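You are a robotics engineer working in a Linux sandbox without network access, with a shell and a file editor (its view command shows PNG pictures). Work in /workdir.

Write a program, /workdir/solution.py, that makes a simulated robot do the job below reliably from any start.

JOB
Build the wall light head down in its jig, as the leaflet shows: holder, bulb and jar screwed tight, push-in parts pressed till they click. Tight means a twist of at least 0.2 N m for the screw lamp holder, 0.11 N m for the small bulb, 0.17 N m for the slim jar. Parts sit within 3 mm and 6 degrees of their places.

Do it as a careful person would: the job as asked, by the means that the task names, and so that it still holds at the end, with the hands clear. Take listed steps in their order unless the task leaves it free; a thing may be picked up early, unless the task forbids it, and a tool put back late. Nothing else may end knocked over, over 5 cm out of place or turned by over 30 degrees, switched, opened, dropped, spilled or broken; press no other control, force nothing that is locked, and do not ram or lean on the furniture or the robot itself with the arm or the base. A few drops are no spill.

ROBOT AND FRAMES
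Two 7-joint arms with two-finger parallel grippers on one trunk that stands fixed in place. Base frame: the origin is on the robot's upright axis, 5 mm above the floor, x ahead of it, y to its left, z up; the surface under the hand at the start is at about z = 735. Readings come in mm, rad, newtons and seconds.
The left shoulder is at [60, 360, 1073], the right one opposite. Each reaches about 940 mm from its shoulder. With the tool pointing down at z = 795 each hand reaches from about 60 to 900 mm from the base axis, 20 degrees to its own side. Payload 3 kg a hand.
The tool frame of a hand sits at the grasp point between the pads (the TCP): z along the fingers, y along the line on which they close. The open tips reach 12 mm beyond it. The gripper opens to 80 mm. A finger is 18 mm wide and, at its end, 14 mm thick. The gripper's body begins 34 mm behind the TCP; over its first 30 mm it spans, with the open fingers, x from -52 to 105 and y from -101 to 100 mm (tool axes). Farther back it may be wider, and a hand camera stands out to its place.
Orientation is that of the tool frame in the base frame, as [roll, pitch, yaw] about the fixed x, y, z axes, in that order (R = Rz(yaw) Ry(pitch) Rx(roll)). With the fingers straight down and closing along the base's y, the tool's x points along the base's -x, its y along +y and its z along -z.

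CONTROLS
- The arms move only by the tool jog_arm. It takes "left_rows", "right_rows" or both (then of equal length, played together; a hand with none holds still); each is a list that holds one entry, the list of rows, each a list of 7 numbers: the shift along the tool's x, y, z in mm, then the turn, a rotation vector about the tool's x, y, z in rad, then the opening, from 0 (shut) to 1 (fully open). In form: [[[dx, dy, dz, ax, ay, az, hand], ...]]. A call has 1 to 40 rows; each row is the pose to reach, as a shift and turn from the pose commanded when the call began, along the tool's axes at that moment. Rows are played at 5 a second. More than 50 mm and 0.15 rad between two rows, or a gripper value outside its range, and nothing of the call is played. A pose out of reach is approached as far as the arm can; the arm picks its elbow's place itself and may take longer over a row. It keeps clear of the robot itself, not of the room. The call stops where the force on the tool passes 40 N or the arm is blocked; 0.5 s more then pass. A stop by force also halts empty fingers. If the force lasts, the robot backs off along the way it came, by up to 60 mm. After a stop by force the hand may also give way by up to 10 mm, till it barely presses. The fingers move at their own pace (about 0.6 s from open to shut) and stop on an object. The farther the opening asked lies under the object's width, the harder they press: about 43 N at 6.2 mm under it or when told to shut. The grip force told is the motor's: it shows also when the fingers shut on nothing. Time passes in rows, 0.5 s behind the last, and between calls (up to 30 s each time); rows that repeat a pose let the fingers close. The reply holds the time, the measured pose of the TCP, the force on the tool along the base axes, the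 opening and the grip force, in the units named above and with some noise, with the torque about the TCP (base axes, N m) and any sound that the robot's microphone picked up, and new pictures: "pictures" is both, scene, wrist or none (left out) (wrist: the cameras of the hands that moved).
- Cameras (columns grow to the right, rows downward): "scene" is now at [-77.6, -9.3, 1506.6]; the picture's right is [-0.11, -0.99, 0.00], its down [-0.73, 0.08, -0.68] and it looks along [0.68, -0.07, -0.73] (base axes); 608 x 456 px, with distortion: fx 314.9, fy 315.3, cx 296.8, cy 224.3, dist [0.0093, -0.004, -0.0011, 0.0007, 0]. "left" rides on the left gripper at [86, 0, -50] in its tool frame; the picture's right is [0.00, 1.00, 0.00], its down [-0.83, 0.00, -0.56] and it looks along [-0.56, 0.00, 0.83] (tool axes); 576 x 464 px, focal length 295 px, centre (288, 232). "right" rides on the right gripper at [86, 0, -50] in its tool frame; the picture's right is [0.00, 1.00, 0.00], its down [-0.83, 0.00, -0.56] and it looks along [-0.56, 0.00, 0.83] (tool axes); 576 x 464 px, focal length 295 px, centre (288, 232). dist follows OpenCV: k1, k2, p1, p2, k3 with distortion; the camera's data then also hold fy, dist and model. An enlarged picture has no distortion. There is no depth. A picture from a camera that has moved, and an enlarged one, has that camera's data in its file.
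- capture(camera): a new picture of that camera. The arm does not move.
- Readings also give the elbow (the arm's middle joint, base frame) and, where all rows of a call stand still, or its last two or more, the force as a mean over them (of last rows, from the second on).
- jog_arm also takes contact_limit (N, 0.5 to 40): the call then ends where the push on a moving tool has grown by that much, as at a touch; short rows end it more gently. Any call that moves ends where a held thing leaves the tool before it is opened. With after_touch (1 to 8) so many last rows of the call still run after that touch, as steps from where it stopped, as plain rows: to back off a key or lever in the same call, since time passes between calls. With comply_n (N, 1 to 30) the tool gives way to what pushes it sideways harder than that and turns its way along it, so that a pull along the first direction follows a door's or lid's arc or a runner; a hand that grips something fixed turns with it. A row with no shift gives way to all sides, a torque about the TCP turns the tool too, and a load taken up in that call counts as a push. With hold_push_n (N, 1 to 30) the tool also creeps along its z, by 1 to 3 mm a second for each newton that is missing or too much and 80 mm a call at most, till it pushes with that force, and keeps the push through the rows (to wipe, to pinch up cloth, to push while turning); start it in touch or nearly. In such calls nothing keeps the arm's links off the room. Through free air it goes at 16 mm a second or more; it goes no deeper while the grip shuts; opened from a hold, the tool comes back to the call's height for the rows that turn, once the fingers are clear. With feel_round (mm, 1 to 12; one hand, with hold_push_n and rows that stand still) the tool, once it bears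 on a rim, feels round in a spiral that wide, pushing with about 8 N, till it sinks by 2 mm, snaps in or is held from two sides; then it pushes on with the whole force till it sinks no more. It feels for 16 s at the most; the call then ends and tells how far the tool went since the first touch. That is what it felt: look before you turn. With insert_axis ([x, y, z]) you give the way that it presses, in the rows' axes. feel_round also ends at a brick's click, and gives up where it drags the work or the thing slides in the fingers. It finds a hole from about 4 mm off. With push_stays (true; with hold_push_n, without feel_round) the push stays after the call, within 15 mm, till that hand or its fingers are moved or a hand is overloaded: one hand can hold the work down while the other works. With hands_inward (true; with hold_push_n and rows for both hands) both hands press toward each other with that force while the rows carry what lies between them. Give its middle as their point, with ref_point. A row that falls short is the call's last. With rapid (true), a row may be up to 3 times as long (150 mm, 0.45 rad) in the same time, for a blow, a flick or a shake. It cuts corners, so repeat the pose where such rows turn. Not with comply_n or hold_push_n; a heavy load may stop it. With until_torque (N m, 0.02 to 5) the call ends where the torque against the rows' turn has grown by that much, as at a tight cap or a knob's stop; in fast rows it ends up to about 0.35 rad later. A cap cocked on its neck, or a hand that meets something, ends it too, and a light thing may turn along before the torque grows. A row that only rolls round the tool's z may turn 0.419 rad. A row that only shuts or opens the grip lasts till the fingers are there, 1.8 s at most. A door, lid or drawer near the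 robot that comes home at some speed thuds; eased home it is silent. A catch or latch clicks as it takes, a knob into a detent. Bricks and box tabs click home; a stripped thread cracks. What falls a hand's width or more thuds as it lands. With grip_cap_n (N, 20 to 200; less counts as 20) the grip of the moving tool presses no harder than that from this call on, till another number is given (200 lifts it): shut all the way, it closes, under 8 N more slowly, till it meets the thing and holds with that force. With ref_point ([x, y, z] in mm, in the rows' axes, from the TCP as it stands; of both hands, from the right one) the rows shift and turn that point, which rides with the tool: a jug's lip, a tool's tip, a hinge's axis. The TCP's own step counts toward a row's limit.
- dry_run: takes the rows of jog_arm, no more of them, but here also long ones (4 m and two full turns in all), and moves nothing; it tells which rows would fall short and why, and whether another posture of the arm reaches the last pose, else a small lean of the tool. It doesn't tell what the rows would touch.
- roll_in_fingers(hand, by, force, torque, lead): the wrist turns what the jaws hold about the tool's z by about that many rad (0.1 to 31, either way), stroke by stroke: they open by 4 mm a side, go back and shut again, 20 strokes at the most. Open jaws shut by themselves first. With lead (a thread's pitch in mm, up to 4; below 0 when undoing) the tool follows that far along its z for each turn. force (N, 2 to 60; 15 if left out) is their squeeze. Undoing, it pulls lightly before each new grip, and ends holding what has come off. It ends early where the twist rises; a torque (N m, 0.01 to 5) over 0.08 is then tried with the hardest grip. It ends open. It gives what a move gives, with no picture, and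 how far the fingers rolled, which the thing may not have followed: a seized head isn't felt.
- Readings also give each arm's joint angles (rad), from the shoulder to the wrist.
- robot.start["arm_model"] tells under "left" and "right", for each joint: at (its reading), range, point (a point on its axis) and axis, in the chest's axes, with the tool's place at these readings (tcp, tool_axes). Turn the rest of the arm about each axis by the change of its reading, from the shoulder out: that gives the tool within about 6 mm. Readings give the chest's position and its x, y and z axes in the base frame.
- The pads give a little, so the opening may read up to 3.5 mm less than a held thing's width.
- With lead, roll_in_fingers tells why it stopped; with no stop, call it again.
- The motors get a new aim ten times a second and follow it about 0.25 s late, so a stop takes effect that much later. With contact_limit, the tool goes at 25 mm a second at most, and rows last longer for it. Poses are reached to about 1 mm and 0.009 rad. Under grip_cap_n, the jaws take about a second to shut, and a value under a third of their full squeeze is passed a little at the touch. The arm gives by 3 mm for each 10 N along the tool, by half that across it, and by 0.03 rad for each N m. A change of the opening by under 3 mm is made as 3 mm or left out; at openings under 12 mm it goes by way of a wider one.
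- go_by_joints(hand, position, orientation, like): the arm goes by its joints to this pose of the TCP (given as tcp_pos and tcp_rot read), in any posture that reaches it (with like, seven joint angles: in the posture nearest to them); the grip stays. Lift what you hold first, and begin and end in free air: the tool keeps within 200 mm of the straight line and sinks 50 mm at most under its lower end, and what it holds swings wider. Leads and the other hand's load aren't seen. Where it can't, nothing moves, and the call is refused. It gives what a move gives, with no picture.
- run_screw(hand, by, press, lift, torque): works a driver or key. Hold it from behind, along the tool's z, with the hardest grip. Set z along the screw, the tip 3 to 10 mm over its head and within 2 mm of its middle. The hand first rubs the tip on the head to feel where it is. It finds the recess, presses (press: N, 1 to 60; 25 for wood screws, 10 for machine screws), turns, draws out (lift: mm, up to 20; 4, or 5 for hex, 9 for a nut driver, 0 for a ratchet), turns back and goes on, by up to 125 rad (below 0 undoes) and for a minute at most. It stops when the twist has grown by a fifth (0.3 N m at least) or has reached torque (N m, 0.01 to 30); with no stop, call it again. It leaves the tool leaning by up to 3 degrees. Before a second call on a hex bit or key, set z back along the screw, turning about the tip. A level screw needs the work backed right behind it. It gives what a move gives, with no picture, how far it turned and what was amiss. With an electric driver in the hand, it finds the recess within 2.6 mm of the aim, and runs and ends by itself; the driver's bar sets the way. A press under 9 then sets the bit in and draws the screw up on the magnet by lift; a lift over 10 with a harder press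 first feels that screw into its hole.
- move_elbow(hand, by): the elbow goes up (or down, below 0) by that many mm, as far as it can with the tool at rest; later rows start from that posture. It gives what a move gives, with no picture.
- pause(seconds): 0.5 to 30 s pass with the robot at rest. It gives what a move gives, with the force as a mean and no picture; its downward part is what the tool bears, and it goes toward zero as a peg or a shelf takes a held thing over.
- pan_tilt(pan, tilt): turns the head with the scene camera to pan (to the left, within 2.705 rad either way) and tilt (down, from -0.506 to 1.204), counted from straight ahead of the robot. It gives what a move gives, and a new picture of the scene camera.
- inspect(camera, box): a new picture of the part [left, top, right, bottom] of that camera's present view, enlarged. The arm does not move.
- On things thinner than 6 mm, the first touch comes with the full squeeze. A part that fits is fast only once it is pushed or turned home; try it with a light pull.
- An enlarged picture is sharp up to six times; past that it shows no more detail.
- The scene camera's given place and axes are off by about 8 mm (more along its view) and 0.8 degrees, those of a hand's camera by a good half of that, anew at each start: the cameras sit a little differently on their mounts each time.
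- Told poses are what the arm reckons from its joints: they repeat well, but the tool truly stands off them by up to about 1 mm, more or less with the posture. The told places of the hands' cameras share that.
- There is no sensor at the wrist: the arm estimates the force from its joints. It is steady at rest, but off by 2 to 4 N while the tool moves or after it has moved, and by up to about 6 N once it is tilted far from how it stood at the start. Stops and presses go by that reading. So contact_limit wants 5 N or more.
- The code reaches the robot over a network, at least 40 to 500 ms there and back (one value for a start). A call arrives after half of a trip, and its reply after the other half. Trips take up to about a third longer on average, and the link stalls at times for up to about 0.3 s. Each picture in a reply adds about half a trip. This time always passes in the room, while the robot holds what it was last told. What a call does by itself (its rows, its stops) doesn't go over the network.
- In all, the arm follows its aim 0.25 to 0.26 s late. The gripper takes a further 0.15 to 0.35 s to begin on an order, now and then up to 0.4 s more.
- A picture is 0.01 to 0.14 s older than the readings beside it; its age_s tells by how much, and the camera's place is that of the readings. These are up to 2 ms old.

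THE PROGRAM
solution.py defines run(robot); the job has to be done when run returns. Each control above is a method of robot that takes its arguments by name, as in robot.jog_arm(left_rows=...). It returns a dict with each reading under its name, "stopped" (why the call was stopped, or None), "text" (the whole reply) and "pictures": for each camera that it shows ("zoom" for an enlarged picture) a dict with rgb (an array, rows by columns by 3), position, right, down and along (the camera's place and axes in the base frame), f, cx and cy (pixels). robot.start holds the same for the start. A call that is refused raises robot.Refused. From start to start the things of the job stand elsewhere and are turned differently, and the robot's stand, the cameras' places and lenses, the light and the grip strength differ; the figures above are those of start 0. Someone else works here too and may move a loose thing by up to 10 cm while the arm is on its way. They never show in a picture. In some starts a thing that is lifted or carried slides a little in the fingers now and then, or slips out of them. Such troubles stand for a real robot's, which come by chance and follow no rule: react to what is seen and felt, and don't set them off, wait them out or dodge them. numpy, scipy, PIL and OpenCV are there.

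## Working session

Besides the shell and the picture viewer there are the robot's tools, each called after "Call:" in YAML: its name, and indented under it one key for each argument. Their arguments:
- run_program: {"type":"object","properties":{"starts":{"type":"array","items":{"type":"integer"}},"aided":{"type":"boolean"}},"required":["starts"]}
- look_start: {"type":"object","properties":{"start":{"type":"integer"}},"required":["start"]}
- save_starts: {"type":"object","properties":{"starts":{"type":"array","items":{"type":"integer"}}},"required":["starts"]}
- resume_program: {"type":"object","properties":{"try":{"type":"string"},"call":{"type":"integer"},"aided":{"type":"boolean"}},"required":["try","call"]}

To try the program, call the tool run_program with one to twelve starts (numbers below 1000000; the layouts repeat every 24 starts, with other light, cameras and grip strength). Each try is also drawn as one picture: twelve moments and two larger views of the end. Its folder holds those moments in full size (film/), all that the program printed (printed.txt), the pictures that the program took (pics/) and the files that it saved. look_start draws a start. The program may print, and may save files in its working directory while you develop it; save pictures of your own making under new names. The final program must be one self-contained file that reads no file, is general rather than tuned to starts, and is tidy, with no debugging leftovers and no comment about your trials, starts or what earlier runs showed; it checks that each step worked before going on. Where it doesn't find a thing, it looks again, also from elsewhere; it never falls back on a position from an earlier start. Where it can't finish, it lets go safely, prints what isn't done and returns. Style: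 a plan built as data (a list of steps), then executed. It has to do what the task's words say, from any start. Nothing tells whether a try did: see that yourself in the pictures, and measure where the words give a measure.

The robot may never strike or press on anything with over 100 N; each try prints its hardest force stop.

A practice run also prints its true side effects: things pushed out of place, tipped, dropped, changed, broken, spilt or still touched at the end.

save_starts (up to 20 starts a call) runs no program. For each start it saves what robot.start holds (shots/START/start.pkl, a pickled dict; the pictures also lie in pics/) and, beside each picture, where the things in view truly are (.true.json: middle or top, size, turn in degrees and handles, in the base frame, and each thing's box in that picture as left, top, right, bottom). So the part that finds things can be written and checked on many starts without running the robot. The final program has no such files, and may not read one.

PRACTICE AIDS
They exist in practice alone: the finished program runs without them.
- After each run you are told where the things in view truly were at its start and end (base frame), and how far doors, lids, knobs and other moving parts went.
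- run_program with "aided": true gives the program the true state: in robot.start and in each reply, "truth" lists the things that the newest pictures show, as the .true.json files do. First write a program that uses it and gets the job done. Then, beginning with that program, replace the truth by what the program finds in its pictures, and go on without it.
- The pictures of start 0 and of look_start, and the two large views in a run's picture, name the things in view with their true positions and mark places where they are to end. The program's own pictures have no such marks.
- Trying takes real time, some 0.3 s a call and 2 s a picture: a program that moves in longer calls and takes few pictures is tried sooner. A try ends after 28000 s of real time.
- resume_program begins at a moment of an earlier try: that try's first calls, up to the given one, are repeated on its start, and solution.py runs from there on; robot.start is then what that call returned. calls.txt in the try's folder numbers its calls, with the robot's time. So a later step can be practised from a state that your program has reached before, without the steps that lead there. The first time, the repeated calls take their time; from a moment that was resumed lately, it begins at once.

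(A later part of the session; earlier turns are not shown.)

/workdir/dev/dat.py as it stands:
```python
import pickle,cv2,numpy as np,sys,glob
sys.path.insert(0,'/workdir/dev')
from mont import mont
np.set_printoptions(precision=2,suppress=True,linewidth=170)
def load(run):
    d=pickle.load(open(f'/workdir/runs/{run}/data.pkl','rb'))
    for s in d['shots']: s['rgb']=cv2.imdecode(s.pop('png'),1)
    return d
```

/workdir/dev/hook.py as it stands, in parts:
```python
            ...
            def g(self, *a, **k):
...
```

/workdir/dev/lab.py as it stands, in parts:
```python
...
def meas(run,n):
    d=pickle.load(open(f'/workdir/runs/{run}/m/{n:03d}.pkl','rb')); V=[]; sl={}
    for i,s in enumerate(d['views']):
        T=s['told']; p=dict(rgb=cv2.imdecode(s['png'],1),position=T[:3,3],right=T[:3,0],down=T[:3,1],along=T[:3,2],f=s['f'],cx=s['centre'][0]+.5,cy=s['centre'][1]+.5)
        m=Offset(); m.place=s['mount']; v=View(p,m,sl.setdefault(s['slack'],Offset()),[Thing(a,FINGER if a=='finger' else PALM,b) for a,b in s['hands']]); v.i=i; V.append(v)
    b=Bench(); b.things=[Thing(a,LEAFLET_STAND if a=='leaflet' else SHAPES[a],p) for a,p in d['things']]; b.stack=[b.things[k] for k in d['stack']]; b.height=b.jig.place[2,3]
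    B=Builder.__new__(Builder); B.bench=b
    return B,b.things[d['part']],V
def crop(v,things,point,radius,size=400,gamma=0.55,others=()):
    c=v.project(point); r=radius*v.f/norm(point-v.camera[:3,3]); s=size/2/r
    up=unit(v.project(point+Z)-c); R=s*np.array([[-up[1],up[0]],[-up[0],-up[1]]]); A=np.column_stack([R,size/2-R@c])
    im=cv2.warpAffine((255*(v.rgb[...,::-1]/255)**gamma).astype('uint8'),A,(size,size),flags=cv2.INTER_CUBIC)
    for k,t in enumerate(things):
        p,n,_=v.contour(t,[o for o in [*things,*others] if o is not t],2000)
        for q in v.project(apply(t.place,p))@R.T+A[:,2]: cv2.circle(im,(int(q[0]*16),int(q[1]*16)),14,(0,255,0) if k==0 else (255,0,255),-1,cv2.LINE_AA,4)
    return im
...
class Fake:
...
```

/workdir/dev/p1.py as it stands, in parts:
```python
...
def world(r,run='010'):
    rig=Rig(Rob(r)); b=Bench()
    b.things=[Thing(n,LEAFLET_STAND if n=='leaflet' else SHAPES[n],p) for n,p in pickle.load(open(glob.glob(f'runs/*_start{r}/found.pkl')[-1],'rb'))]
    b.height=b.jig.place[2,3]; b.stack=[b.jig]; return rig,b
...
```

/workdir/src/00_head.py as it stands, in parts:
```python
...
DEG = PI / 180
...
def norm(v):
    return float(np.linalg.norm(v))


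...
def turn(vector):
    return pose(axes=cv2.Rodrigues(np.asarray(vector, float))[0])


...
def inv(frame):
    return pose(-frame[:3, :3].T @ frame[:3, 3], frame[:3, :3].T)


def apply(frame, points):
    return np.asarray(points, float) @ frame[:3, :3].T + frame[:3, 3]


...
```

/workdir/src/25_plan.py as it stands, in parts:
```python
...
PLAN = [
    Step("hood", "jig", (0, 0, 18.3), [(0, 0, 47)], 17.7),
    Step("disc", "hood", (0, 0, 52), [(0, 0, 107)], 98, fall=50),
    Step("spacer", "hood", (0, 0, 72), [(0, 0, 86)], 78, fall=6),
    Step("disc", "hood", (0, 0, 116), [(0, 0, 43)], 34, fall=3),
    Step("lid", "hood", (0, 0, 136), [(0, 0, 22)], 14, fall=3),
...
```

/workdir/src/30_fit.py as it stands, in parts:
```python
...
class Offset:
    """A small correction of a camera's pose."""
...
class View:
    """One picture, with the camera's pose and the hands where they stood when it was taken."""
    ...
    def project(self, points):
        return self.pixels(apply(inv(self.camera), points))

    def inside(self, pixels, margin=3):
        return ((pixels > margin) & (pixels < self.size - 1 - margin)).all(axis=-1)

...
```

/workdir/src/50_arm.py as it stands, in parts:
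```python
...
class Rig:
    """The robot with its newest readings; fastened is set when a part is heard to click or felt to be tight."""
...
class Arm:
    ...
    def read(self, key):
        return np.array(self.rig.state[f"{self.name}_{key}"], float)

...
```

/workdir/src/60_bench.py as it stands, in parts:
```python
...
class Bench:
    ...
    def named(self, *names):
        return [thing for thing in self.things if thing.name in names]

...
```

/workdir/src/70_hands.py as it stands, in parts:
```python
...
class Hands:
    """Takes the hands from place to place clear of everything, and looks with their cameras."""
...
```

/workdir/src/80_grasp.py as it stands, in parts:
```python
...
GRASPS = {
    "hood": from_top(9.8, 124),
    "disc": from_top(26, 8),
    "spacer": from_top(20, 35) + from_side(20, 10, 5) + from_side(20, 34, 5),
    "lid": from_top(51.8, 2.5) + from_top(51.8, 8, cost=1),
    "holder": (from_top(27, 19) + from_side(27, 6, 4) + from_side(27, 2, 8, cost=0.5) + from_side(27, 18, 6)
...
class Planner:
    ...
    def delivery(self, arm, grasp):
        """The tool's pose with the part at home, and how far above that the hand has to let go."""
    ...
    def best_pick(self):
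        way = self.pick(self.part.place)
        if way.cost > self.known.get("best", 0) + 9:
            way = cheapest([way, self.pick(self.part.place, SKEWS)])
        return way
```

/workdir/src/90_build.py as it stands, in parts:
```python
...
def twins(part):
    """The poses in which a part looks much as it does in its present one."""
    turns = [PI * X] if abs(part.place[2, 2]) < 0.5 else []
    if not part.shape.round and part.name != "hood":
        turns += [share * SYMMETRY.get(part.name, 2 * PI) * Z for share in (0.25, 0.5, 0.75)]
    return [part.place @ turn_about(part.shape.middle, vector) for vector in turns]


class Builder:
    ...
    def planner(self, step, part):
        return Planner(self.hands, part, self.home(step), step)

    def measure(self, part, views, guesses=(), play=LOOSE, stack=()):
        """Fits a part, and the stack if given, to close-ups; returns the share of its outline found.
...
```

View /workdir/v/a.png

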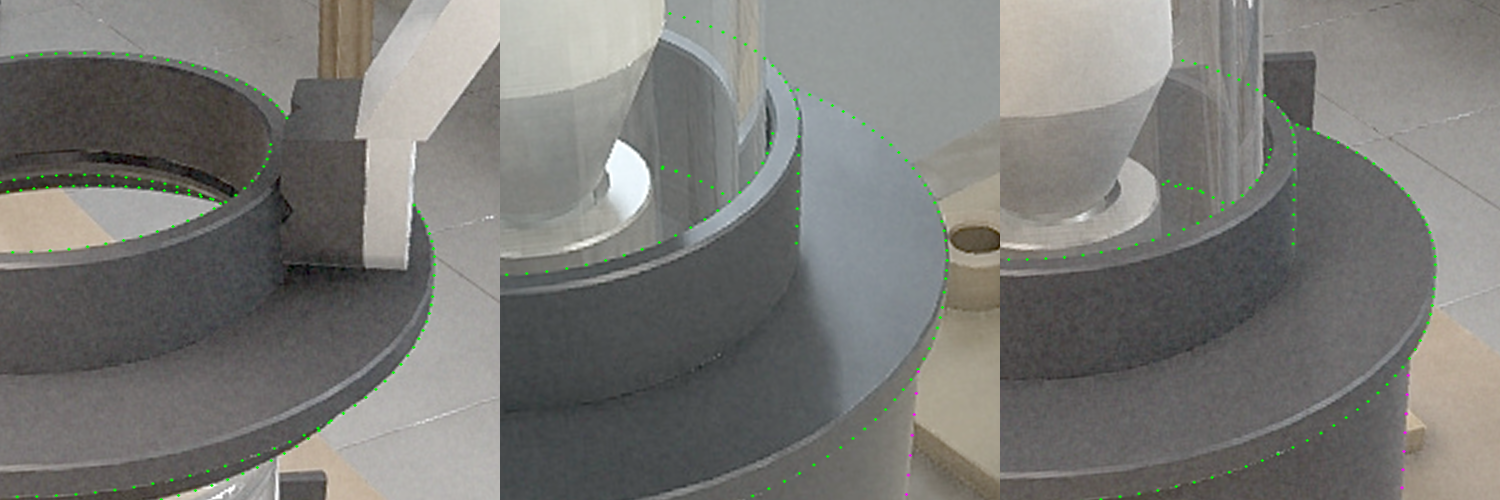

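```bash
cd /workdir && ./lg 015_start16 10 | grep "verify\|probed\|snap\|insert" | head -5 | cut -c1-130; for s in 14 20; do ./lg 015_start$s 13 | grep "verify\|probed\|snap\|insert\|=====" | head -7 | cut -c1-130; done; ./rd 015_start18 right 1329-1333; for s in 15 18 19 20; do ./lg 015_start$s 14 | grep "verify\|probed\|roll_in\|insert\|=====" | sed -E "s/\{'hand[^}]*\}//; s/STOP.*asked for/TIGHT/; s/ F \[.*//" | awk '/step 16/{exit} {printf "%s | ", $0}' | cut -c1-900; echo; done
```

```text
662 insert cover (1.49 right <437.1 -138.9 881.3|5.6 -6.0 38.2> 0.71)
681 probed <-0.3 -0.3 1.4|0.2 -0.1 0.1>
693 verify 0.79 <0.0 -0.1 0.9|-0.1 -0.4 -0.4>
698 # jog_arm right {'contact_limit': 7} touch {'heard': 'snap'} F [-2. -0.4 1.9] w 0.00
708 verify 0.72 <0.1 -0.5 -0.1|0.4 -0.0 -0.4>
2759 ===== step 13 pin t=4100 cpu=1040
2795 insert pin (1.16 left <619.6 -136.2 888.7|2.6 0.2 138.9> 2.36)
2815 probed <-0.4 -0.1 6.7|0.0 -0.0 0.0>
2825 verify 0.75 <-1.0 0.7 7.1|0.1 0.8 0.0>
2832 # jog_arm right {'contact_limit': 24} touch {'heard': 'snap'} F [-0.1 0.2 1. ] w 0.00
2838 verify 0.73 <-0.5 1.0 -0.4|-2.1 -2.4 -0.0>
2838 ===== step 14 bulb t=4239 cpu=1054
946 ===== step 13 pin t=1693 cpu=251
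999 insert pin (1.03 left <651.9 48.3 902.3|1.6 -0.8 94.7> 2.02)
1017 probed <0.6 1.1 7.2|0.2 -0.4 0.0>
1027 verify 0.79 <-1.5 0.7 7.2|-0.2 3.3 0.0>
1044 verify 0.73 <-1.6 0.7 1.2|0.1 -2.3 0.0>
1059 verify 0.79 <-1.1 -1.1 0.5|-2.9 -2.0 -0.0>
1059 ===== step 14 bulb t=1898 cpu=279
1329 1921.0 [651.8 -19.0 952.7] [3.138 -0.417 -1.023] F [-0.3 1.5 1.9] w 0.0 
1330 1922.8 [651.7 -19.2 938.6] [3.138 -0.417 -1.023] F [-1.2 1.8 0.5] w 0.0 
1331 1924.6 [651.8 -18.2 938.0] [3.138 -0.417 -1.023] F [-2.7 0.8 1.0] w 0.0 
1332 1926.8 [651.7 -18.4 937.9] [3.138 -0.417 -1.023] F [-0.8 1.5 2.0] w 0.0 
1333 1929.5 [651.5 -17.8 937.6] [-3.141 -0.419 -1.025] F [-2.8 -1.1 4.2] w 0.0 
1181 ===== step 14 bulb t=1865 cpu=300 | 1224 insert bulb (0.02 left <622.1 -21.3 959.1|-0.7 0.4 99.3> 0.00) | 1239 probed <0.3 0.0 5.9|0.0 0.1 -0.0> | 1242 # roll_in_fingers left  TIGHT {'stops so far': '5, the hardes | 1252 verify 0.74 <0.0 -0.2 0.6|-0.3 0.2 -0.0> | 1252 ===== step 15 jar t=2048 cpu=311 | 1273 insert jar (0.02 right <621.7 -20.9 979.7|0.1 0.3 -103.2> 0.00) | 1298 probed <-0.5 -0.3 3.4|-0.1 0.2 0.0> | 1301 # roll_in_fingers right  TIGHT {'stops so far': '5, the hardes | 1311 verify 0.59 <-0.1 0.3 0.2|-0.2 0.4 -0.0> | 

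1108 ===== step 14 bulb t=1556 cpu=318 | 1149 insert bulb (0.02 right <674.0 -57.7 962.0|0.1 0.2 -104.4> 0.00) | 1167 probed <-0.2 0.0 6.2|-0.1 0.1 -0.0> | 1170 # roll_in_fingers right  TIGHT {'stops so far': '1, the hard | 1180 verify 0.52 <-0.2 0.1 0.5|0.0 0.3 -0.0> | 1180 ===== step 15 jar t=1700 cpu=328 | 1246 insert jar (0.07 left <676.2 -57.9 982.4|0.3 0.4 109.7> 0.00) | 1270 probed <0.4 -0.2 3.4|-0.0 -0.4 -0.0> | 1273 # roll_in_fingers left  TIGHT {'stops so far': '1, the hardest  | 1283 verify 0.70 <-0.2 -0.4 0.7|0.6 -0.2 -0.0> | 

1296 ===== step 14 bulb t=1916 cpu=319 | 1343 insert bulb (0.02 right <497.1 77.5 953.7|-0.6 0.4 -84.0> 0.00) | 1361 probed <0.3 -0.0 6.4|-0.1 0.1 -0.0> | 1364 # roll_in_fingers right  TIGHT {'fingers rolled': 12.13, 'st | 1374 verify 0.84 <0.2 0.2 0.6|-0.2 -0.7 0.0> | 1374 ===== step 15 jar t=2090 cpu=331 | 1420 insert jar (0.02 left <498.7 78.6 975.7|-0.1 0.1 109.7> 0.00) | 1443 probed <1.2 -0.1 3.3|-0.2 -0.3 0.0> | 1446 # roll_in_fingers left  TIGHT {'fingers rolled': 4.59, 'strokes | 1456 verify 0.64 <1.1 -0.3 0.6|0.1 -1.4 -0.0> | 

1059 ===== step 14 bulb t=1898 cpu=279 | 1097 insert bulb (0.01 left <626.7 129.5 969.1|0.1 0.3 106.0> 0.00) | 1112 probed <0.6 -0.1 6.2|-0.3 -0.1 0.0> | 1115 # roll_in_fingers left  TIGHT {'stops so far': '1, the hardes | 1125 verify 0.82 <0.1 -0.2 0.7|-0.2 -0.2 0.0> | 1125 ===== step 15 jar t=2088 cpu=289 | 1160 insert jar (0.01 left <627.7 127.2 990.2|0.4 0.1 118.1> 0.00) | 1180 probed <0.1 -0.2 3.8|0.1 0.2 -0.0> | 1183 # roll_in_fingers left  TIGHT {'stops so far': '1, the hardest  | 1193 verify 0.64 <-0.3 -0.3 -1.1|-0.3 -0.8 -0.0> | 
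```

```bash
cd /workdir && python3 -c "
from PIL import Image
Image.open('v/l3.png').resize((1150,926),Image.LANCZOS).save('v/a.png')"
```

```text
(no output)
```

View /workdir/v/a.png

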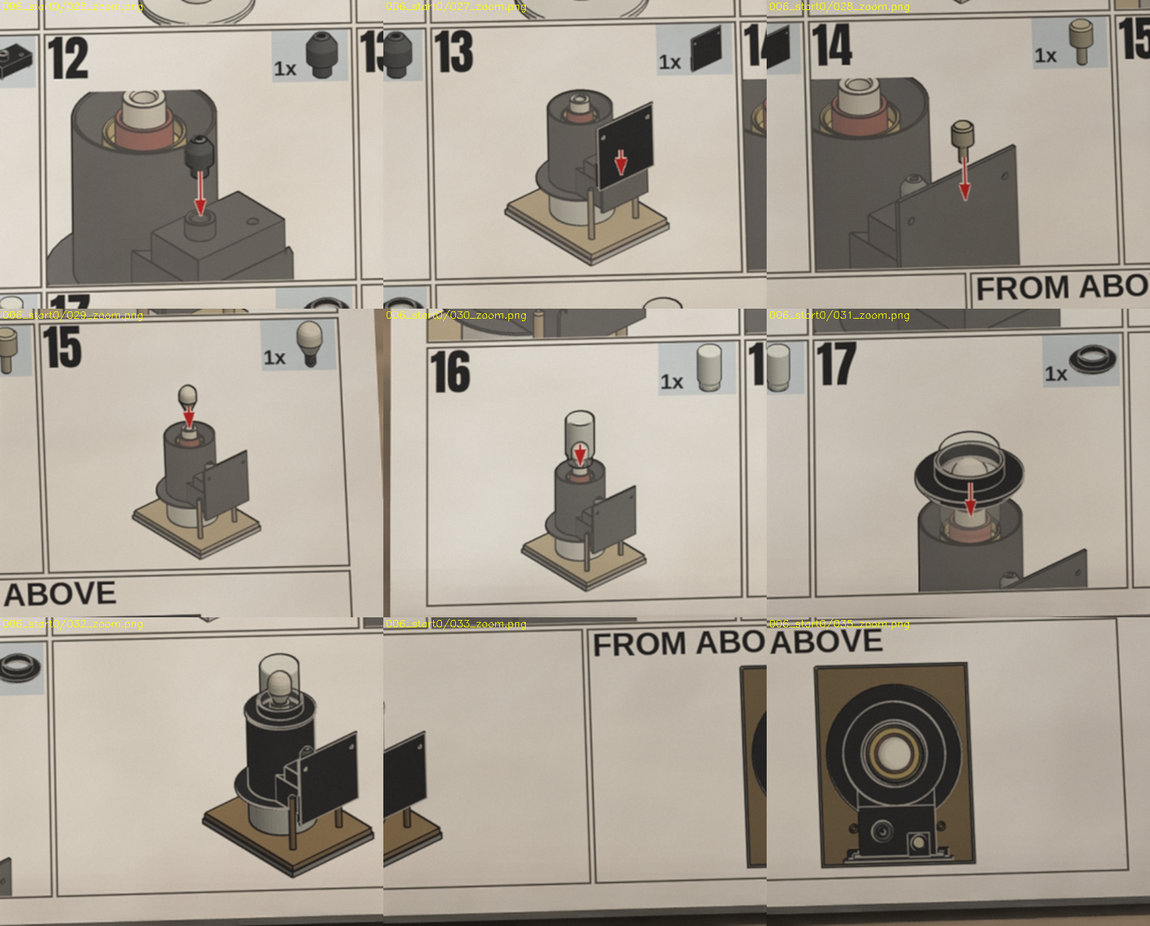

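```bash
cd /workdir && cat >> dev/lab.py <<'E'
def last_m(run,name,k=-1,views=None):
    return int([m for m in re.findall(r' m(\d+) '+name+r' (\d+)',open(f'/workdir/runs/{run}/log.txt').read()) if views in (None,int(m[1]))][k][0])
def planner_at(run,n,step):
    B,p,V=meas(run,n); B.rig=Rig(Fake(int(run.split('start')[1]))); B.hands=Hands(B.rig,B.bench)
    B.measure(p,V,twins(p))
    if p.shape.round: p.place=p.place@turn(np.arctan2(p.place[2,1],p.place[2,0])*Z)
    return B,p,V,B.planner(PLAN[step],p)
def gs(g): return f'w{g.width:g}t{np.arctan2(g.tool[2,0],-g.tool[2,2])/DEG:.0f}z{g.tool[2,3]:.0f}'
E
cat > /tmp/a.py <<'E'
exec(open('/workdir/dev/lab.py').read())
np.set_printoptions(precision=2,suppress=True,linewidth=200)
ims=[]
for s in (15,16,18,19):
    run=f'015_start{s}'; B,p,V,P=planner_at(run,last_m(run,'pin'),13)
    ims.append(crop(V[0],[p],p.middle,40,350))
    print(s,round(p.place[2,2],2),(inv(B.bench.named('pipe')[0].place)@P.home)[:3,3],[(gs(g),round(d.cost,1),d.detail and round(d.detail,1)) for g in GRASPS['pin'][:8] for d in [P.delivery(B.rig.right,g)]])
    w=P.best_pick(); print(w.cost)
cv2.imwrite('v/a.png',np.hstack(ims))
E
python3 /tmp/a.py | sed 's/np.float64//g'
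```

```text
15 -0.0 [80.33 18.12 52.58] [('w14t-0z32', inf, None), ('w14t8z33', inf, None), ('w14t-8z33', inf, None), ('w14t16z34', inf, None), ('w14t-16z34', inf, None), ('w14t24z35', inf, None), ('w14t-24z35', inf, None), ('w14t32z35', inf, None)]
inf
16 -0.0 [80.62 16.85 52.64] [('w14t-0z32', inf, None), ('w14t8z33', inf, None), ('w14t-8z33', inf, None), ('w14t16z34', inf, None), ('w14t-16z34', inf, None), ('w14t24z35', inf, None), ('w14t-24z35', inf, None), ('w14t32z35', inf, None)]
inf
18 -0.38 [80.49 17.58 52.85] [('w14t-0z32', inf, None), ('w14t8z33', inf, None), ('w14t-8z33', inf, None), ('w14t16z34', inf, None), ('w14t-16z34', inf, None), ('w14t24z35', inf, None), ('w14t-24z35', inf, None), ('w14t32z35', inf, None)]
inf
19 -0.0 [80.93 18.03 52.75] [('w14t-0z32', inf, None), ('w14t8z33', inf, None), ('w14t-8z33', inf, None), ('w14t16z34', inf, None), ('w14t-16z34', inf, None), ('w14t24z35', inf, None), ('w14t-24z35', inf, None), ('w14t32z35', inf, None)]
inf
```

View /workdir/v/a.png

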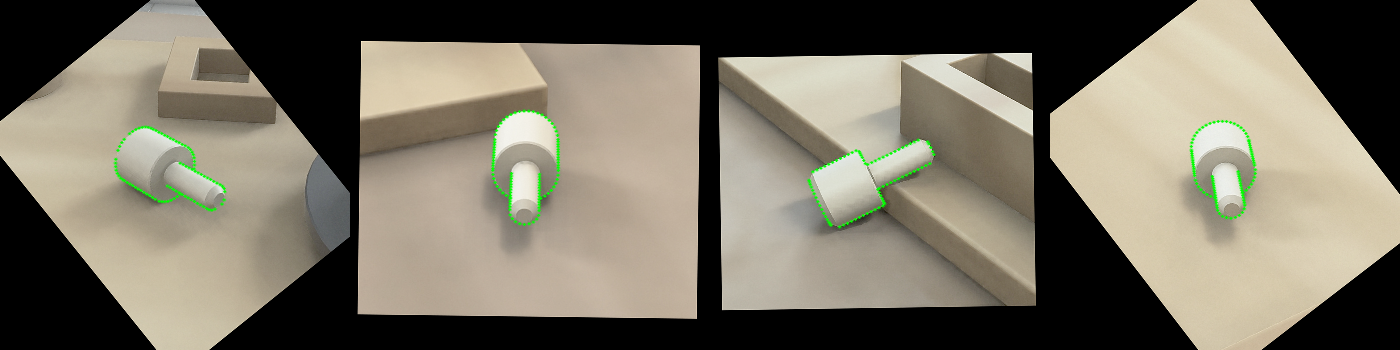

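```bash
cd /workdir && for s in 15 19 16; do grep -E "m[0-9]+ plate" runs/015_start$s/log.txt | sed -E 's/.*tilt//' | tr '\n' ' '; echo; done; ./lg 015_start14 0 | awk '/step 1 /{exit} {print}' | cut -c1-140 | sed -n '1,16p;48,70p'; ./lg 015_start14 8 | awk '/step 9 /{exit} {print}' | cut -c1-200
```

```text
 0.1/0  0.7/0  4.2/4  4.1/4  0.8/1  0.2/0  0.3/0  2.7/2  2.3/2  2.3/2  2.3/2  2.3/2  2.3/2  2.3/2  2.4/2  2.4/2  2.4/2  2.4/2 
 0.1/0  0.8/0  0.6/1  0.6/1  0.3/1  0.4/1  1.6/2  2.2/2  2.4/2  2.3/2  2.4/3  2.4/3  2.4/2  2.4/2  2.3/2  2.4/2  2.3/2  2.5/3 
 0.1/0  0.5/0  0.5/0  0.4/0  0.8/1  0.4/0  0.4/0  0.4/0  0.5/1  1.4/2  1.5/2  1.7/2  1.9/2  2.3/2  1.9/2  1.8/2  1.8/2 
122 ===== step 0 hood t=124 cpu=154
133 m001 hood 3 share 0.89 moved [-0.5 -1.1 -0.4] 0.1deg truth err [-0.4 -0.2 0. ] tilt 0.1/0
133 pick -> (0.04 left <691.6 264.7 879.0|0.1 -0.0 131.1> (G(w9.8 t-0 z136) 23.80 <0.0 0.0 0.0|0.0 0.0 0.0> 4.00))
136 m002 hood 1 share 0.88 moved [-0. 0.1 0.3] 0.3deg truth err [-0.4 -0.1 0.3] tilt 0.3/0
139 grip left 0.00 -> 9.20 36.60
140 insert hood (0.03 left <546.6 -94.1 888.9|0.2 -0.0 92.8> 0.00)
142 # DROP jog_arm stopped in row 4 (left hand): the held thing left the tool; the commanded pose is now the measured one 0.00 80.00
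142 TROUBLE insert the hood slipped out of the left hand
142 look_round hood
169 m003 hood 3 share 0.85 moved [ 0.6 -0.5 -0.2] 0.2deg truth err [ 0.1 0.1 -0.3] tilt 13.0/13
169 pick -> (0.15 left <692.0 268.3 881.2|-12.5 3.6 132.0> (G(w9.8 t-0 z136) 23.80 <0.0 0.0 0.0|0.0 0.0 0.0> 4.00))
172 m004 hood 1 share 0.86 moved [-0.8 0.3 0.2] 0.2deg truth err [-0.7 0.4 -0. ] tilt 12.9/13
175 grip left 0.00 -> 9.60 36.90
176 insert hood (0.03 left <546.8 -94.2 888.2|0.0 0.1 92.6> 0.00)
184 m005 hood 4 share 0.78 moved [0.4 0.1 0.3] 0.1deg truth err [-0.3 -0.4 -0.2] tilt 0.2/0
189 m006 hood 4 share 0.80 moved [ 0.2 0.6 -0.6] 0.1deg truth err [0.1 0.4 0.3] tilt 0.2/0
247 # jog_arm left {'contact_limit': 7} touch F [-0.4 1.2 0. ] w 9.20
247 probed <-1.0 -0.2 16.9|-0.2 0.3 -40.1>
251 # jog_arm left {'contact_limit': 7} touch F [ 0.3 -0.5 -0.4] w 9.20
251 probed <0.7 -1.0 17.0|-0.2 -0.1 40.2>
253 # jog_arm left {'contact_limit': 7} touch F [ 0. -0.4 -1. ] w 9.20
253 probed <-0.2 1.4 17.1|0.2 0.2 44.7>
254 TROUBLE insert the hood caught on its way in
254 insert hood (0.03 left <545.9 -93.8 888.8|-0.1 0.0 92.8> 0.00)
262 m007 hood 4 share 0.81 moved [-0.6 1.5 1.1] 1.8deg truth err [0. 0.3 0.2] tilt 1.5/2
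267 m008 hood 4 share 0.81 moved [0.5 0.1 0. ] 0.1deg truth err [0.1 0.2 0.5] tilt 0.1/0
267 lower hood left 0.00
269 # jog_arm left {'contact_limit': 7} touch F [-0.1 -1. 0.8] w 9.20
269 probed <0.3 -0.1 0.1|-0.3 -0.1 0.0>
269 press hood left
270 # jog_arm left {'contact_limit': 15} touch F [0.7 0.3 0.7] w 9.20
271 # jog_arm left {'contact_limit': 24} touch F [ 0.2 -0.2 0. ] w 9.20
272 # jog_arm left {'contact_limit': 33} touch F [ 0.4 -2.9 1.7] w 9.60
273 grip left 13.80 -> 13.60 0.10
282 m009 hood 4 share 0.84 moved [-0. -0.2 0.1] 0.3deg truth err [-0.6 -0.3 0.5] tilt 0.2/0
282 verify 0.84 <-0.3 -0.2 -0.2|-0.2 0.2 0.1>
633 ===== step 8 connector t=1122 cpu=209
633 pick -> (12.23 right <492.7 -530.3 751.3|27.5 -1.2 -89.2> (G(w34 t-135 z17) 48.00 <0.0 0.0 0.0|0.0 0.0 0.0> 3.60))
633 pick -> (11.29 right <489.1 -530.6 754.5|14.3 -15.4 173.3> (G(w20 t-104 z13) 29.52 <0.0 1.3 0.1|12.6 0.0 0.0> 1.64))
633 pick -> (6.87 right <426.8 -365.6 756.8|-1.8 1.7 -85.9> (G(w20 t90 z6) 34.00 <0.0 0.0 0.0|0.0 0.0 0.0> 2.65))
644 m046 connector 3 share 0.82 moved [0.1 0.5 0.6] 1.9deg truth err [-0.5 -0.4 0.7] tilt 90.1/90
644 pick -> (6.32 right <426.8 -365.4 757.7|0.2 -0.1 -86.5> (G(w20 t90 z6) 34.00 <0.0 0.0 0.0|0.0 0.0 0.0> 4.00))
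647 m047 connector 1 share 0.77 moved [ 0.6 -0.8 0.3] 1.0deg truth err [ 0. -1.2 1. ] tilt 89.2/90
653 grip right 0 -> 19.20 37.30
654 # jog_arm right {} {'heard': 'thud, thud, thud, thud'} F [-0.6 1.3 -1. ] w 19.20
654 hand_over -> (2.83 right <566.5 240.0 843.8|54.7 19.7 57.7> G(w20 t-16 z41))
654 pass_on (2.83 right <566.5 240.0 843.8|54.7 19.7 57.7> G(w20 t-16 z41))
660 m048 connector 2 share 0.73 moved [ 0. 0.9 -0.6] 1.2deg truth err [0.1 1.2 0.7] tilt 46.3/46
663 m049 connector 3 share 0.74 moved [-0.5 0.2 -0.9] 0.4deg truth err [-0.5 1.4 -0.2] tilt 46.4/46
667 grip left 0 -> 18.40 36.90
668 grip right 28 -> 28.00 0.00
669 insert connector (0.47 left <608.6 -130.9 866.3|10.9 11.9 -42.3> 0.00)
679 m050 connector 4 share 0.73 moved [-0.9 0.5 -2.2] 1.1deg truth err [-0.2 -0.4 -0.4] tilt 1.2/0
684 m051 connector 4 share 0.72 moved [0.2 0.4 0.8] 1.1deg truth err [-0.1 -1. 0. ] tilt 1.0/1
684 lower connector left 0.00
689 # jog_arm left {'contact_limit': 7} touch F [-1. -0.6 1.6] w 18.40
689 probed <0.3 -0.8 1.0|-0.1 -0.3 0.4>
689 press connector left
690 # jog_arm left {'contact_limit': 15} touch F [-0.8 0.3 1.3] w 18.40
691 # jog_arm left {'contact_limit': 24} touch {'heard': 'snap'} F [-0.3 0.7 0.1] w 18.80
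692 grip left 24 -> 24.00 0.00
693 # jog_arm left {} {'left hand out of reach, approached as far as the arm can': 'row 4 (row 4: the arm is stretched; short by 7.0 mm and 0.0 rad)'} F [ 0.9 -0.4 0.5] w 24.00
693 TROUBLE let_go the left hand fell short: None
701 m052 connector 4 share 0.59 moved [-0.6 1.1 0. ] 0.3deg truth err [-0.5 0.5 0.3] tilt 0.5/0
701 verify 0.59 <-0.3 0.1 0.2|-0.2 0.2 1.2>
```

```bash
cd /workdir && grep -A40 "m006 hood" runs/015_start14/log.txt | grep "res\|probed" | head -22 | sed -E 's/ +/ /g' | tr '\n' '|'; echo; sed -n '/m047 conn/,/hand_over/p' runs/015_start14/log.txt | sed -E 's/ +/ /g'| cut -c1-120; cat > /tmp/a.py <<'E'
exec(open('/workdir/dev/lab.py').read())
np.set_printoptions(precision=0,suppress=True,linewidth=200)
B,p,V=meas('015_start14',46)
print([(t.name,t.middle) for t in B.bench.things if norm(t.middle-p.middle)<130 or t.name=='grommet'])
ims=[crop(v,B.bench.things,p.middle,40,400) for v in V]
B,p,V=meas('015_start14',47); ims+=[crop(v,B.bench.things,p.middle,40,400) for v in V]
cv2.imwrite('v/a.png',np.hstack(ims))
E
python3 /tmp/a.py
```

```text
 190 res [-0.3 0.1 -0.7] [-4. 0.5 -5.1]| 191 probed <-0.3 0.9 14.7|0.2 -0.1 -0.3>| 192 res [-0.2 0.3 0.1] [6.1 3.5 8.2]| 193 probed <-0.3 -0.1 15.7|-0.3 0.1 -5.0>| 194 res [-1.2 -0.1 -0.4] [ 5. 0.4 -1.4]| 195 res [-0.3 0.3 -0.3] [-4.3 2.1 5.6]| 196 res [-0.4 0.3 0.1] [-4.3 2.1 5.6]| 197 res [-0.1 0.5 -0.1] [0.9 0.8 0.6]| 198 probed <-0.3 0.0 15.3|-0.0 0.1 5.0>| 199 res [-0.6 0. -0. ] [ 2.6 -2.8 2.4]| 200 res [-0.8 -0.1 -0.4] [ 2.4 -4.7 2.4]| 201 res [-0.5 0. 0.6] [-1. 0.9 -6.6]| 202 res [0.1 0.3 0.5] [-1.1 -0.1 2.4]| 203 probed <-0.1 0.7 16.3|0.1 -0.1 -9.9>| 204 res [-0.4 -0.1 -0.3] [ 2.4 3.2 -4.7]| 205 probed <0.4 -0.1 17.5|-0.3 -0.1 9.6>| 206 res [-0.7 0.8 -0.2] [-0. -4.5 7.7]| 207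 res [-1. 0.3 -0.4] [-0.1 -4.5 -1.3]| 208 res [0.2 0.2 0.1] [-0.1 -4.5 -1.3]| 209 probed <-0.7 0.9 17.4|0.2 0.2 -15.1>| 210 res [-0.7 0.5 -0.2] [-3.2 3.8 0.1]| 211 res [-0.7 0.5 0.8] [-3.2 3.8 8.1]|
 647 m047 connector 1 share 0.77 moved [ 0.6 -0.8 0.3] 1.0deg truth err [ 0. -1.2 1. ] tilt 89.2/90
 648 res [-0.5 -0.5 -0. ] [4.9 3.5 0.6]
 649 res [-0.6 -0.5 0.3] [4.9 3.5 0.6]
 650 res [ 0.1 0.6 -0.4] [-0.9 -1.1 -0.3]
 651 res [0.1 0.2 0.4] [-0.7 -3.1 1.7]
 652 probe -> 0.60
 653 grip right 0 -> 19.20 37.30
 654 # jog_arm right {} {'heard': 'thud, thud, thud, thud'} F [-0.6 1.3 -1. ] w 19.20
 654 advance connector 10
 654 hand_over -> (2.83 right <566.5 240.0 843.8|54.7 19.7 57.7> G(w20 t-16 z41))
[('cover', array([ 524., -412.,  763.])), ('connector', array([ 427., -377.,  750.])), ('grommet', array([ 429., -250.,  752.]))]
```

View /workdir/v/a.png

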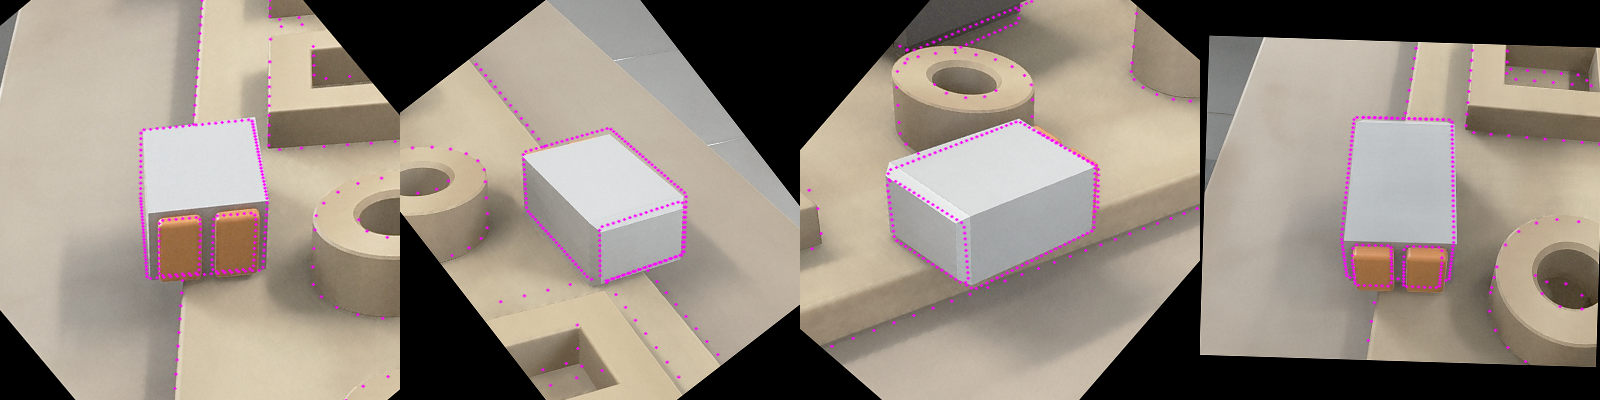

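```bash
cd /workdir && ./rd 015_start14 right 634-647; ./rd 015_start14 left 630-636 | tail -3; grep "find grommet" runs/015_start14/log.txt | head -2; cat > /tmp/a.py <<'E'
exec(open('/workdir/dev/lab.py').read())
import json
run='015_start14'; pt=np.array([429,-250,752.])
ims=[]
for f in sorted(glob.glob(f'runs/{run}/pics/*.json'),key=lambda f:int(os.path.basename(f).split('_')[0])):
    j=json.load(open(f)); 
    if 'position' not in j: print(j); break
    j['rgb']=np.zeros((464,576,3)); v=View(j,Offset(),Offset(),[])
    if v.inside(v.project(pt),10): ims.append((f,v))
print(len(glob.glob(f'runs/{run}/pics/*.json')),[os.path.basename(f)[:4] for f,v in ims][:60])
E
python3 /tmp/a.py; awk '$1<=654' runs/015_start14/calls.txt | grep -c inspect
```

```text
635 1132.7 [489.1 -166.6 913.6] [-3.14 0.014 -2.468] F [-0.3 -0.3 -1.7] w 79.6 
637 1136.3 [431.1 -554.3 863.8] [2.396 -0.154 -2.018] F [0.2 -0.1 0.1] w 79.6 
640 1142.5 [434.9 -280.2 836.3] [2.4 0.145 0.41] F [0.0 0.4 -0.2] w 79.6 
643 1150.2 [356.3 -314.5 811.6] [-2.396 -0.154 2.911] F [1.6 0.2 0.2] w 79.6 
646 1157.4 [427.0 -365.4 798.1] [-3.14 0.0 -1.51] F [-2.2 1.9 -0.2] w 44.8 
631 1121.8 [700.4 2.1 963.2] [-3.138 0.026 0.677] F [-0.3 0.5 -0.3] w 79.6 
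635 1132.7 [502.6 424.1 1046.2] [-3.14 -0.195 -3.14] F [0.1 -0.5 -0.8] w 79.6 
 122  find grommet 0.66 <424.7 -237.9 751.3|84.1 28.1 19.3>
 813     find grommet 0.12 <362.8 -412.6 745.0|89.3 -0.6 179.7>
1466 ['000_', '000_', '000_', '020_', '025_', '039_', '049_', '055_', '062_', '090_', '100_', '105_', '113_', '129_', '143_', '156_', '185_', '193_', '213_', '214_', '218_', '219_', '297_', '298_', '302_', '303_', '314_', '315_', '347_', '348_', '352_', '353_', '363_', '364_', '398_', '403_', '417_', '448_', '449_', '453_', '454_', '465_', '466_', '500_', '501_', '505_', '506_', '550_', '551_', '556_', '574_', '607_', '608_', '612_', '613_', '625_', '626_', '657_', '658_', '662_']
236
```

```bash
cd /workdir && cat >> dev/lab.py <<'E'
import json
def history(run,pt,lo,hi,radius,size=220,most=8):
    out=[]; pt=np.array(pt,float)
    for k in range(lo,hi+1):
        f=f'/workdir/runs/{run}/pics/{k:03d}_zoom.json'
        if not os.path.exists(f): continue
        j=json.load(open(f)); j['rgb']=np.zeros((464,576,3)); v=View(j,Offset(),Offset(),[])
        if v.inside(v.project(pt),10): out.append((k,f,v))
    ims=[]
    for i in sorted(set(np.linspace(0,len(out)-1,most).astype(int))):
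        k,f,v=out[i]; v.rgb=cv2.imread(f[:-4]+'png')[...,::-1]; im=crop(v,[],pt,radius,size,0.8); cv2.putText(im,str(k),(3,18),0,0.6,(0,255,255),2); ims.append(im)
    return np.hstack(ims)
E
python3 -c "
exec(open('/workdir/dev/lab.py').read())
cv2.imwrite('v/a.png',history('015_start14',(429,-250,752),55,240,50))"; grep -n "heard" runs/015_start14/texts.txt | cut -c1-20 | head -3; ./rd 015_start14 right 648-654
```

```text
306:654 jog_arm {} t
326:691 jog_arm {'co
360:774 jog_arm {'co
648 1159.8 [426.8 -366.2 784.3] [3.141 -0.009 -1.51] F [0.0 0.4 0.4] w 33.6 
649 1161.0 [426.7 -366.3 783.3] [3.141 -0.009 -1.51] F [-0.3 0.4 0.8] w 33.6 
650 1162.0 [427.4 -365.2 781.9] [-3.138 -0.015 -1.511] F [-0.4 -0.2 0.8] w 33.6 
651 1163.2 [427.4 -365.6 782.2] [-3.136 -0.015 -1.509] F [-0.5 -0.1 0.5] w 33.6 
652 1165.5 [427.3 -366.7 757.7] [-3.138 -0.015 -1.509] F [-0.5 0.5 0.8] w 33.6 
653 1167.4 [427.4 -366.7 757.9] [-3.136 -0.015 -1.509] F [-0.6 0.7 0.9] w 19.2 
654 1169.3 [427.2 -365.7 798.2] [-3.138 -0.015 -1.509] F [-0.6 1.3 -1.0] w 19.2 
```

View /workdir/v/a.png

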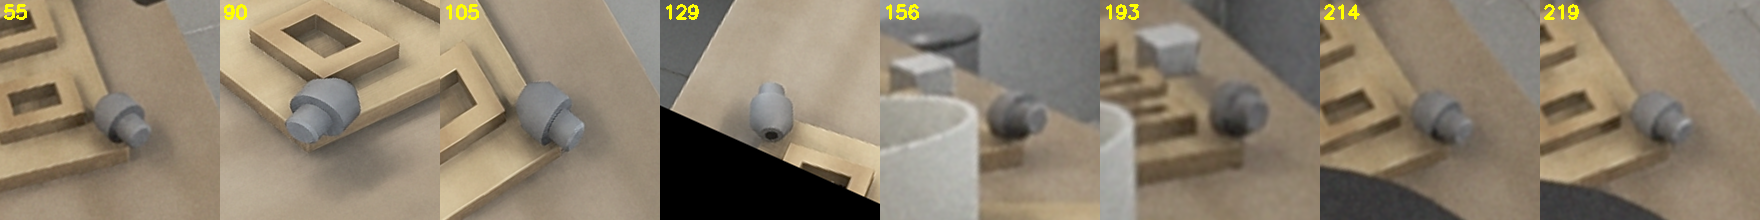

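```bash
cd /workdir && cat > /tmp/a.py <<'E'
exec(open('/workdir/dev/p1.py').read().split("if __name__")[0])
for r in range(24):
    if not glob.glob(f'runs/*_start{r}/found.pkl'): continue
    rig,b=world(r); out=[]
    for t in b.things:
        if t.shape.round and abs(t.place[2,2])<0.6:
            best=[]
            for bd in b.boards:
                p,box=apply(inv(bd.place),t.middle)[:2],bd.shape.boxes[0,:2]; best.append(np.concatenate([box[:,0]-p,p-box[:,1]]).max())
            low=apply(t.place,t.shape.points)[:,2].min()-b.height
            if abs(min(best))<8 and low>3: out.append(f'{t.name} {min(best):.1f} low{low:.0f}')
    if out: print(r,out)
E
python3 /tmp/a.py; ./lg 015_start14 14 | head -12 | cut -c1-200; ./lg 015_start16 14 | head -14 | cut -c1-170; ./lg 015_start19 6 | head -11 | cut -c1-170;  ./lg 015_start19 8 | grep -v touch | head -30 | cut -c1-170
```

```text
0 ['bulb -5.0 low9']
2 ['holder -1.9 low8']
4 ['pin -6.6 low9']
5 ['bulb -4.7 low8']
7 ['bulb -4.6 low11']
8 ['holder -4.5 low9']
9 ['holder -4.6 low9']
10 ['bulb 4.1 low9', 'grommet -2.5 low9']
11 ['bulb -2.9 low10']
14 ['grommet -1.0 low9']
16 ['jar 7.9 low7']
20 ['jar -2.7 low8']
2838 ===== step 14 bulb t=4239 cpu=1054
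2849 m088 bulb 3 share 0.78 moved [-0.1 -1.2 0.6] 1.0deg truth err [-0. -1.1 0. ] tilt 90.2/90
2849 pick -> (5.14 left <453.0 127.9 766.1|12.0 -27.5 113.3> (G(w13.4 t-90 z7) 27.40 <0.0 0.0 0.0|0.0 0.0 0.0> 3.28))
2852 m089 bulb 1 share 0.79 moved [-0.4 0.6 0.3] 0.5deg truth err [-0.5 -0.5 0.3] tilt 89.8/90
2856 grip left 0.00 -> 12.00 36.70
2857 hand_over -> (1.20 left <496.4 240.0 843.1|-46.5 22.3 115.4> G(w31.2 t-0 z46))
2857 pass_on (1.20 left <496.4 240.0 843.1|-46.5 22.3 115.4> G(w31.2 t-0 z46))
2859 # jog_arm left {} STOP stopped in row 17 (left hand): the arm was blocked (forearm on something outside); the commanded pose is now the measured one {'the left forearm leant on something, up to 6
2859 TROUBLE pass_on the left hand fell short: stopped in row 17 (left hand): the arm was blocked (forearm on something outside); the commanded pose is now the measured one
2859 hand_over -> (1.20 left <496.4 240.0 843.1|-46.5 22.3 115.4> G(w31.2 t-0 z46))
2859 pass_on (1.20 left <496.4 240.0 843.1|-46.5 22.3 115.4> G(w31.2 t-0 z46))
2861 # jog_arm left {} STOP stopped in row 3 (left hand): the arm was blocked (forearm on something outside); the commanded pose is now the measured one {'the left forearm leant on something, up to 43
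1053 ===== step 14 bulb t=1654 cpu=311
1064 m092 bulb 3 share 0.83 moved [-6.5 1.4 -0.1] 0.2deg truth err [0.3 0.3 0.2] tilt 89.9/90
1064 pick -> (4.85 right <416.6 134.4 766.9|-14.5 3.9 -14.4> (G(w13.4 t-90 z7) 27.40 <0.0 0.0 0.0|0.0 0.0 0.0> 3.54))
1067 m093 bulb 1 share 0.78 moved [-0.4 0.9 0.8] 0.4deg truth err [-0. 1.2 1. ] tilt 89.5/90
1070 grip right 0.00 -> 12.20 33.40
1071 hand_over -> (1.20 right <511.4 240.0 844.6|46.6 22.3 -115.4> G(w31.2 t-0 z46))
1071 pass_on (1.20 right <511.4 240.0 844.6|46.6 22.3 -115.4> G(w31.2 t-0 z46))
1077 m094 bulb 2 share 0.77 moved [ 0. -1. 0.2] 0.7deg truth err [-0.6 -1. 0. ] tilt 51.4/51
1077 TROUBLE take the arms are in each other's way
1077 hand_over -> (1.20 right <511.4 240.0 844.6|46.7 22.3 -116.0> G(w31.2 t-0 z46))
1077 pass_on (1.20 right <511.4 240.0 844.6|46.7 22.3 -116.0> G(w31.2 t-0 z46))
1083 m095 bulb 2 share 0.78 moved [-0.3 0.2 0.3] 0.1deg truth err [-0.6 -0.5 -0.2] tilt 51.6/51
1083 TROUBLE take the arms are in each other's way
1083 hand_over -> (1.20 right <511.4 240.0 844.6|46.6 22.3 -115.9> G(w31.2 t-0 z46))
494 ===== step 6 sleeve t=825 cpu=213
503 m037 sleeve 3 share 0.92 moved [0.2 0.5 1.4] 0.4deg truth err [-0.9 0.7 1.8] tilt 0.2/0
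503 pick -> (2.00 left <375.7 372.8 770.4|-0.1 15.8 -179.6> (G(w36 t16 z28) 50.00 <0.0 0.0 0.0|0.0 0.0 0.0> 4.00))
506 m038 sleeve 1 share 0.87 moved [ 0.4 -0.1 -0.9] 1.1deg truth err [-0.5 0.7 1. ] tilt 0.9/0
509 grip left 34.00 -> 34.00 0.80
510 insert sleeve (0.43 left <495.9 77.7 918.0|15.2 -1.8 81.2> 0.00)
518 m039 sleeve 4 share 0.10 moved [-0.4 0.1 4. ] 12.7deg truth err [ 28.6 -214.6 208.3] tilt 12.7/180
518 m040 sleeve 4 share 0.16 moved [2.4 8.1 0.4] 49.6deg truth err [ 31. -206.5 208.7] tilt 37.4/180
518 TROUBLE line_up the sleeve does not show in the hand
518 insert sleeve (0.41 left <497.2 78.1 918.2|15.0 -1.8 81.2> 0.00)
526 m041 sleeve 4 share 0.10 moved [-0.6 -0.9 4.1] 9.0deg truth err [ 30.3 -214.5 208.3] tilt 9.6/180
597 ===== step 8 connector t=956 cpu=227
597 pick -> (18.89 right <472.9 -251.8 759.1|-9.2 11.9 -140.4> (G(w20 t104 z-3) 25.00 <0.0 0.0 0.0|0.0 0.0 0.0> -0.68))
597 pick -> (9.65 right <470.8 -253.5 755.9|-0.1 0.9 -166.4> (G(w20 t90 z-0) 44.91 <0.0 0.0 0.0|0.0 0.0 25.8> 2.24))
597 pick -> (10.59 left <404.5 -127.1 753.4|0.5 -1.0 -163.0> (G(w14 t-90 z6) 28.00 <0.0 0.0 0.0|0.0 0.0 0.0> 1.44))
597 pick -> (7.74 right <404.1 -125.9 753.3|-11.6 -4.7 -163.0> (G(w14 t-90 z6) 32.37 <0.0 1.3 0.1|12.6 0.0 0.0> 4.00))
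608 m053 connector 3 share 0.73 moved [-0.2 0.3 -0.1] 177.2deg truth err [-1. -0.5 1.1] tilt 89.9/90
608 pick -> (9.42 right <428.2 -120.2 753.2|-3.5 14.0 14.5> (G(w14 t-104 z3) 19.00 <0.0 0.0 0.0|0.0 0.0 0.0> 2.68))
608 pick -> (7.68 right <425.4 -119.5 753.4|-12.1 -3.0 14.4> (G(w14 t-90 z6) 32.37 <0.0 -1.3 0.1|-12.6 0.0 0.0> 4.00))
611 m054 connector 1 share 0.82 moved [0.2 1. 1. ] 0.3deg truth err [-0.8 0.4 2.1] tilt 89.8/90
616 grip right 0 -> 13.30 42.00
617 hand_over -> (3.61 right <377.1 -240.0 843.0|46.6 22.3 -135.7> G(w20 t-24 z37))
617 pass_on (3.61 right <377.1 -240.0 843.0|46.6 22.3 -135.7> G(w20 t-24 z37))
623 m055 connector 2 share 0.76 moved [1. 0.6 0.6] 1.3deg truth err [0.4 1.8 0.4] tilt 67.1/112
626 m056 connector 3 share 0.64 moved [0.4 0.9 0.1] 0.1deg truth err [0.8 1.7 0.6] tilt 67.1/112
630 grip left 0 -> 18.90 41.90
631 grip right 22 -> 22.20 0.00
632 insert connector (0.13 left <569.0 64.0 861.7|9.1 22.3 -23.5> 0.00)
640 m057 connector 4 share 0.69 moved [ 0.1 -0.3 0.4] 0.7deg truth err [-0.2 -0.3 2.1] tilt 0.5/179
645 m058 connector 4 share 0.67 moved [ 0.4 -0.1 0.6] 0.6deg truth err [ 0.2 -0.2 1.8] tilt 0.9/180
645 lower connector left 0.00
648 probed <0.1 0.4 9.1|0.1 0.1 -0.1>
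652 probed <0.8 -0.2 9.1|0.1 0.2 -0.1>
654 probed <1.1 1.6 8.8|-0.0 -0.5 -0.1>
659 probed <-0.9 1.4 9.1|-0.2 -0.0 -0.1>
664 probed <-1.6 0.4 9.1|0.3 0.2 -0.0>
666 probed <-0.2 -1.0 9.0|-0.2 -0.0 -0.1>
668 probed <0.5 -0.5 8.9|-0.1 -0.2 -0.1>
669 TROUBLE insert the connector caught on its way in
669 insert connector (0.34 left <568.1 64.5 860.4|8.8 22.8 -23.4> 0.00)
677 m059 connector 4 share 0.67 moved [-0.7 0.1 -0.5] 0.4deg truth err [0.2 0.3 1.9] tilt 0.6/180
```

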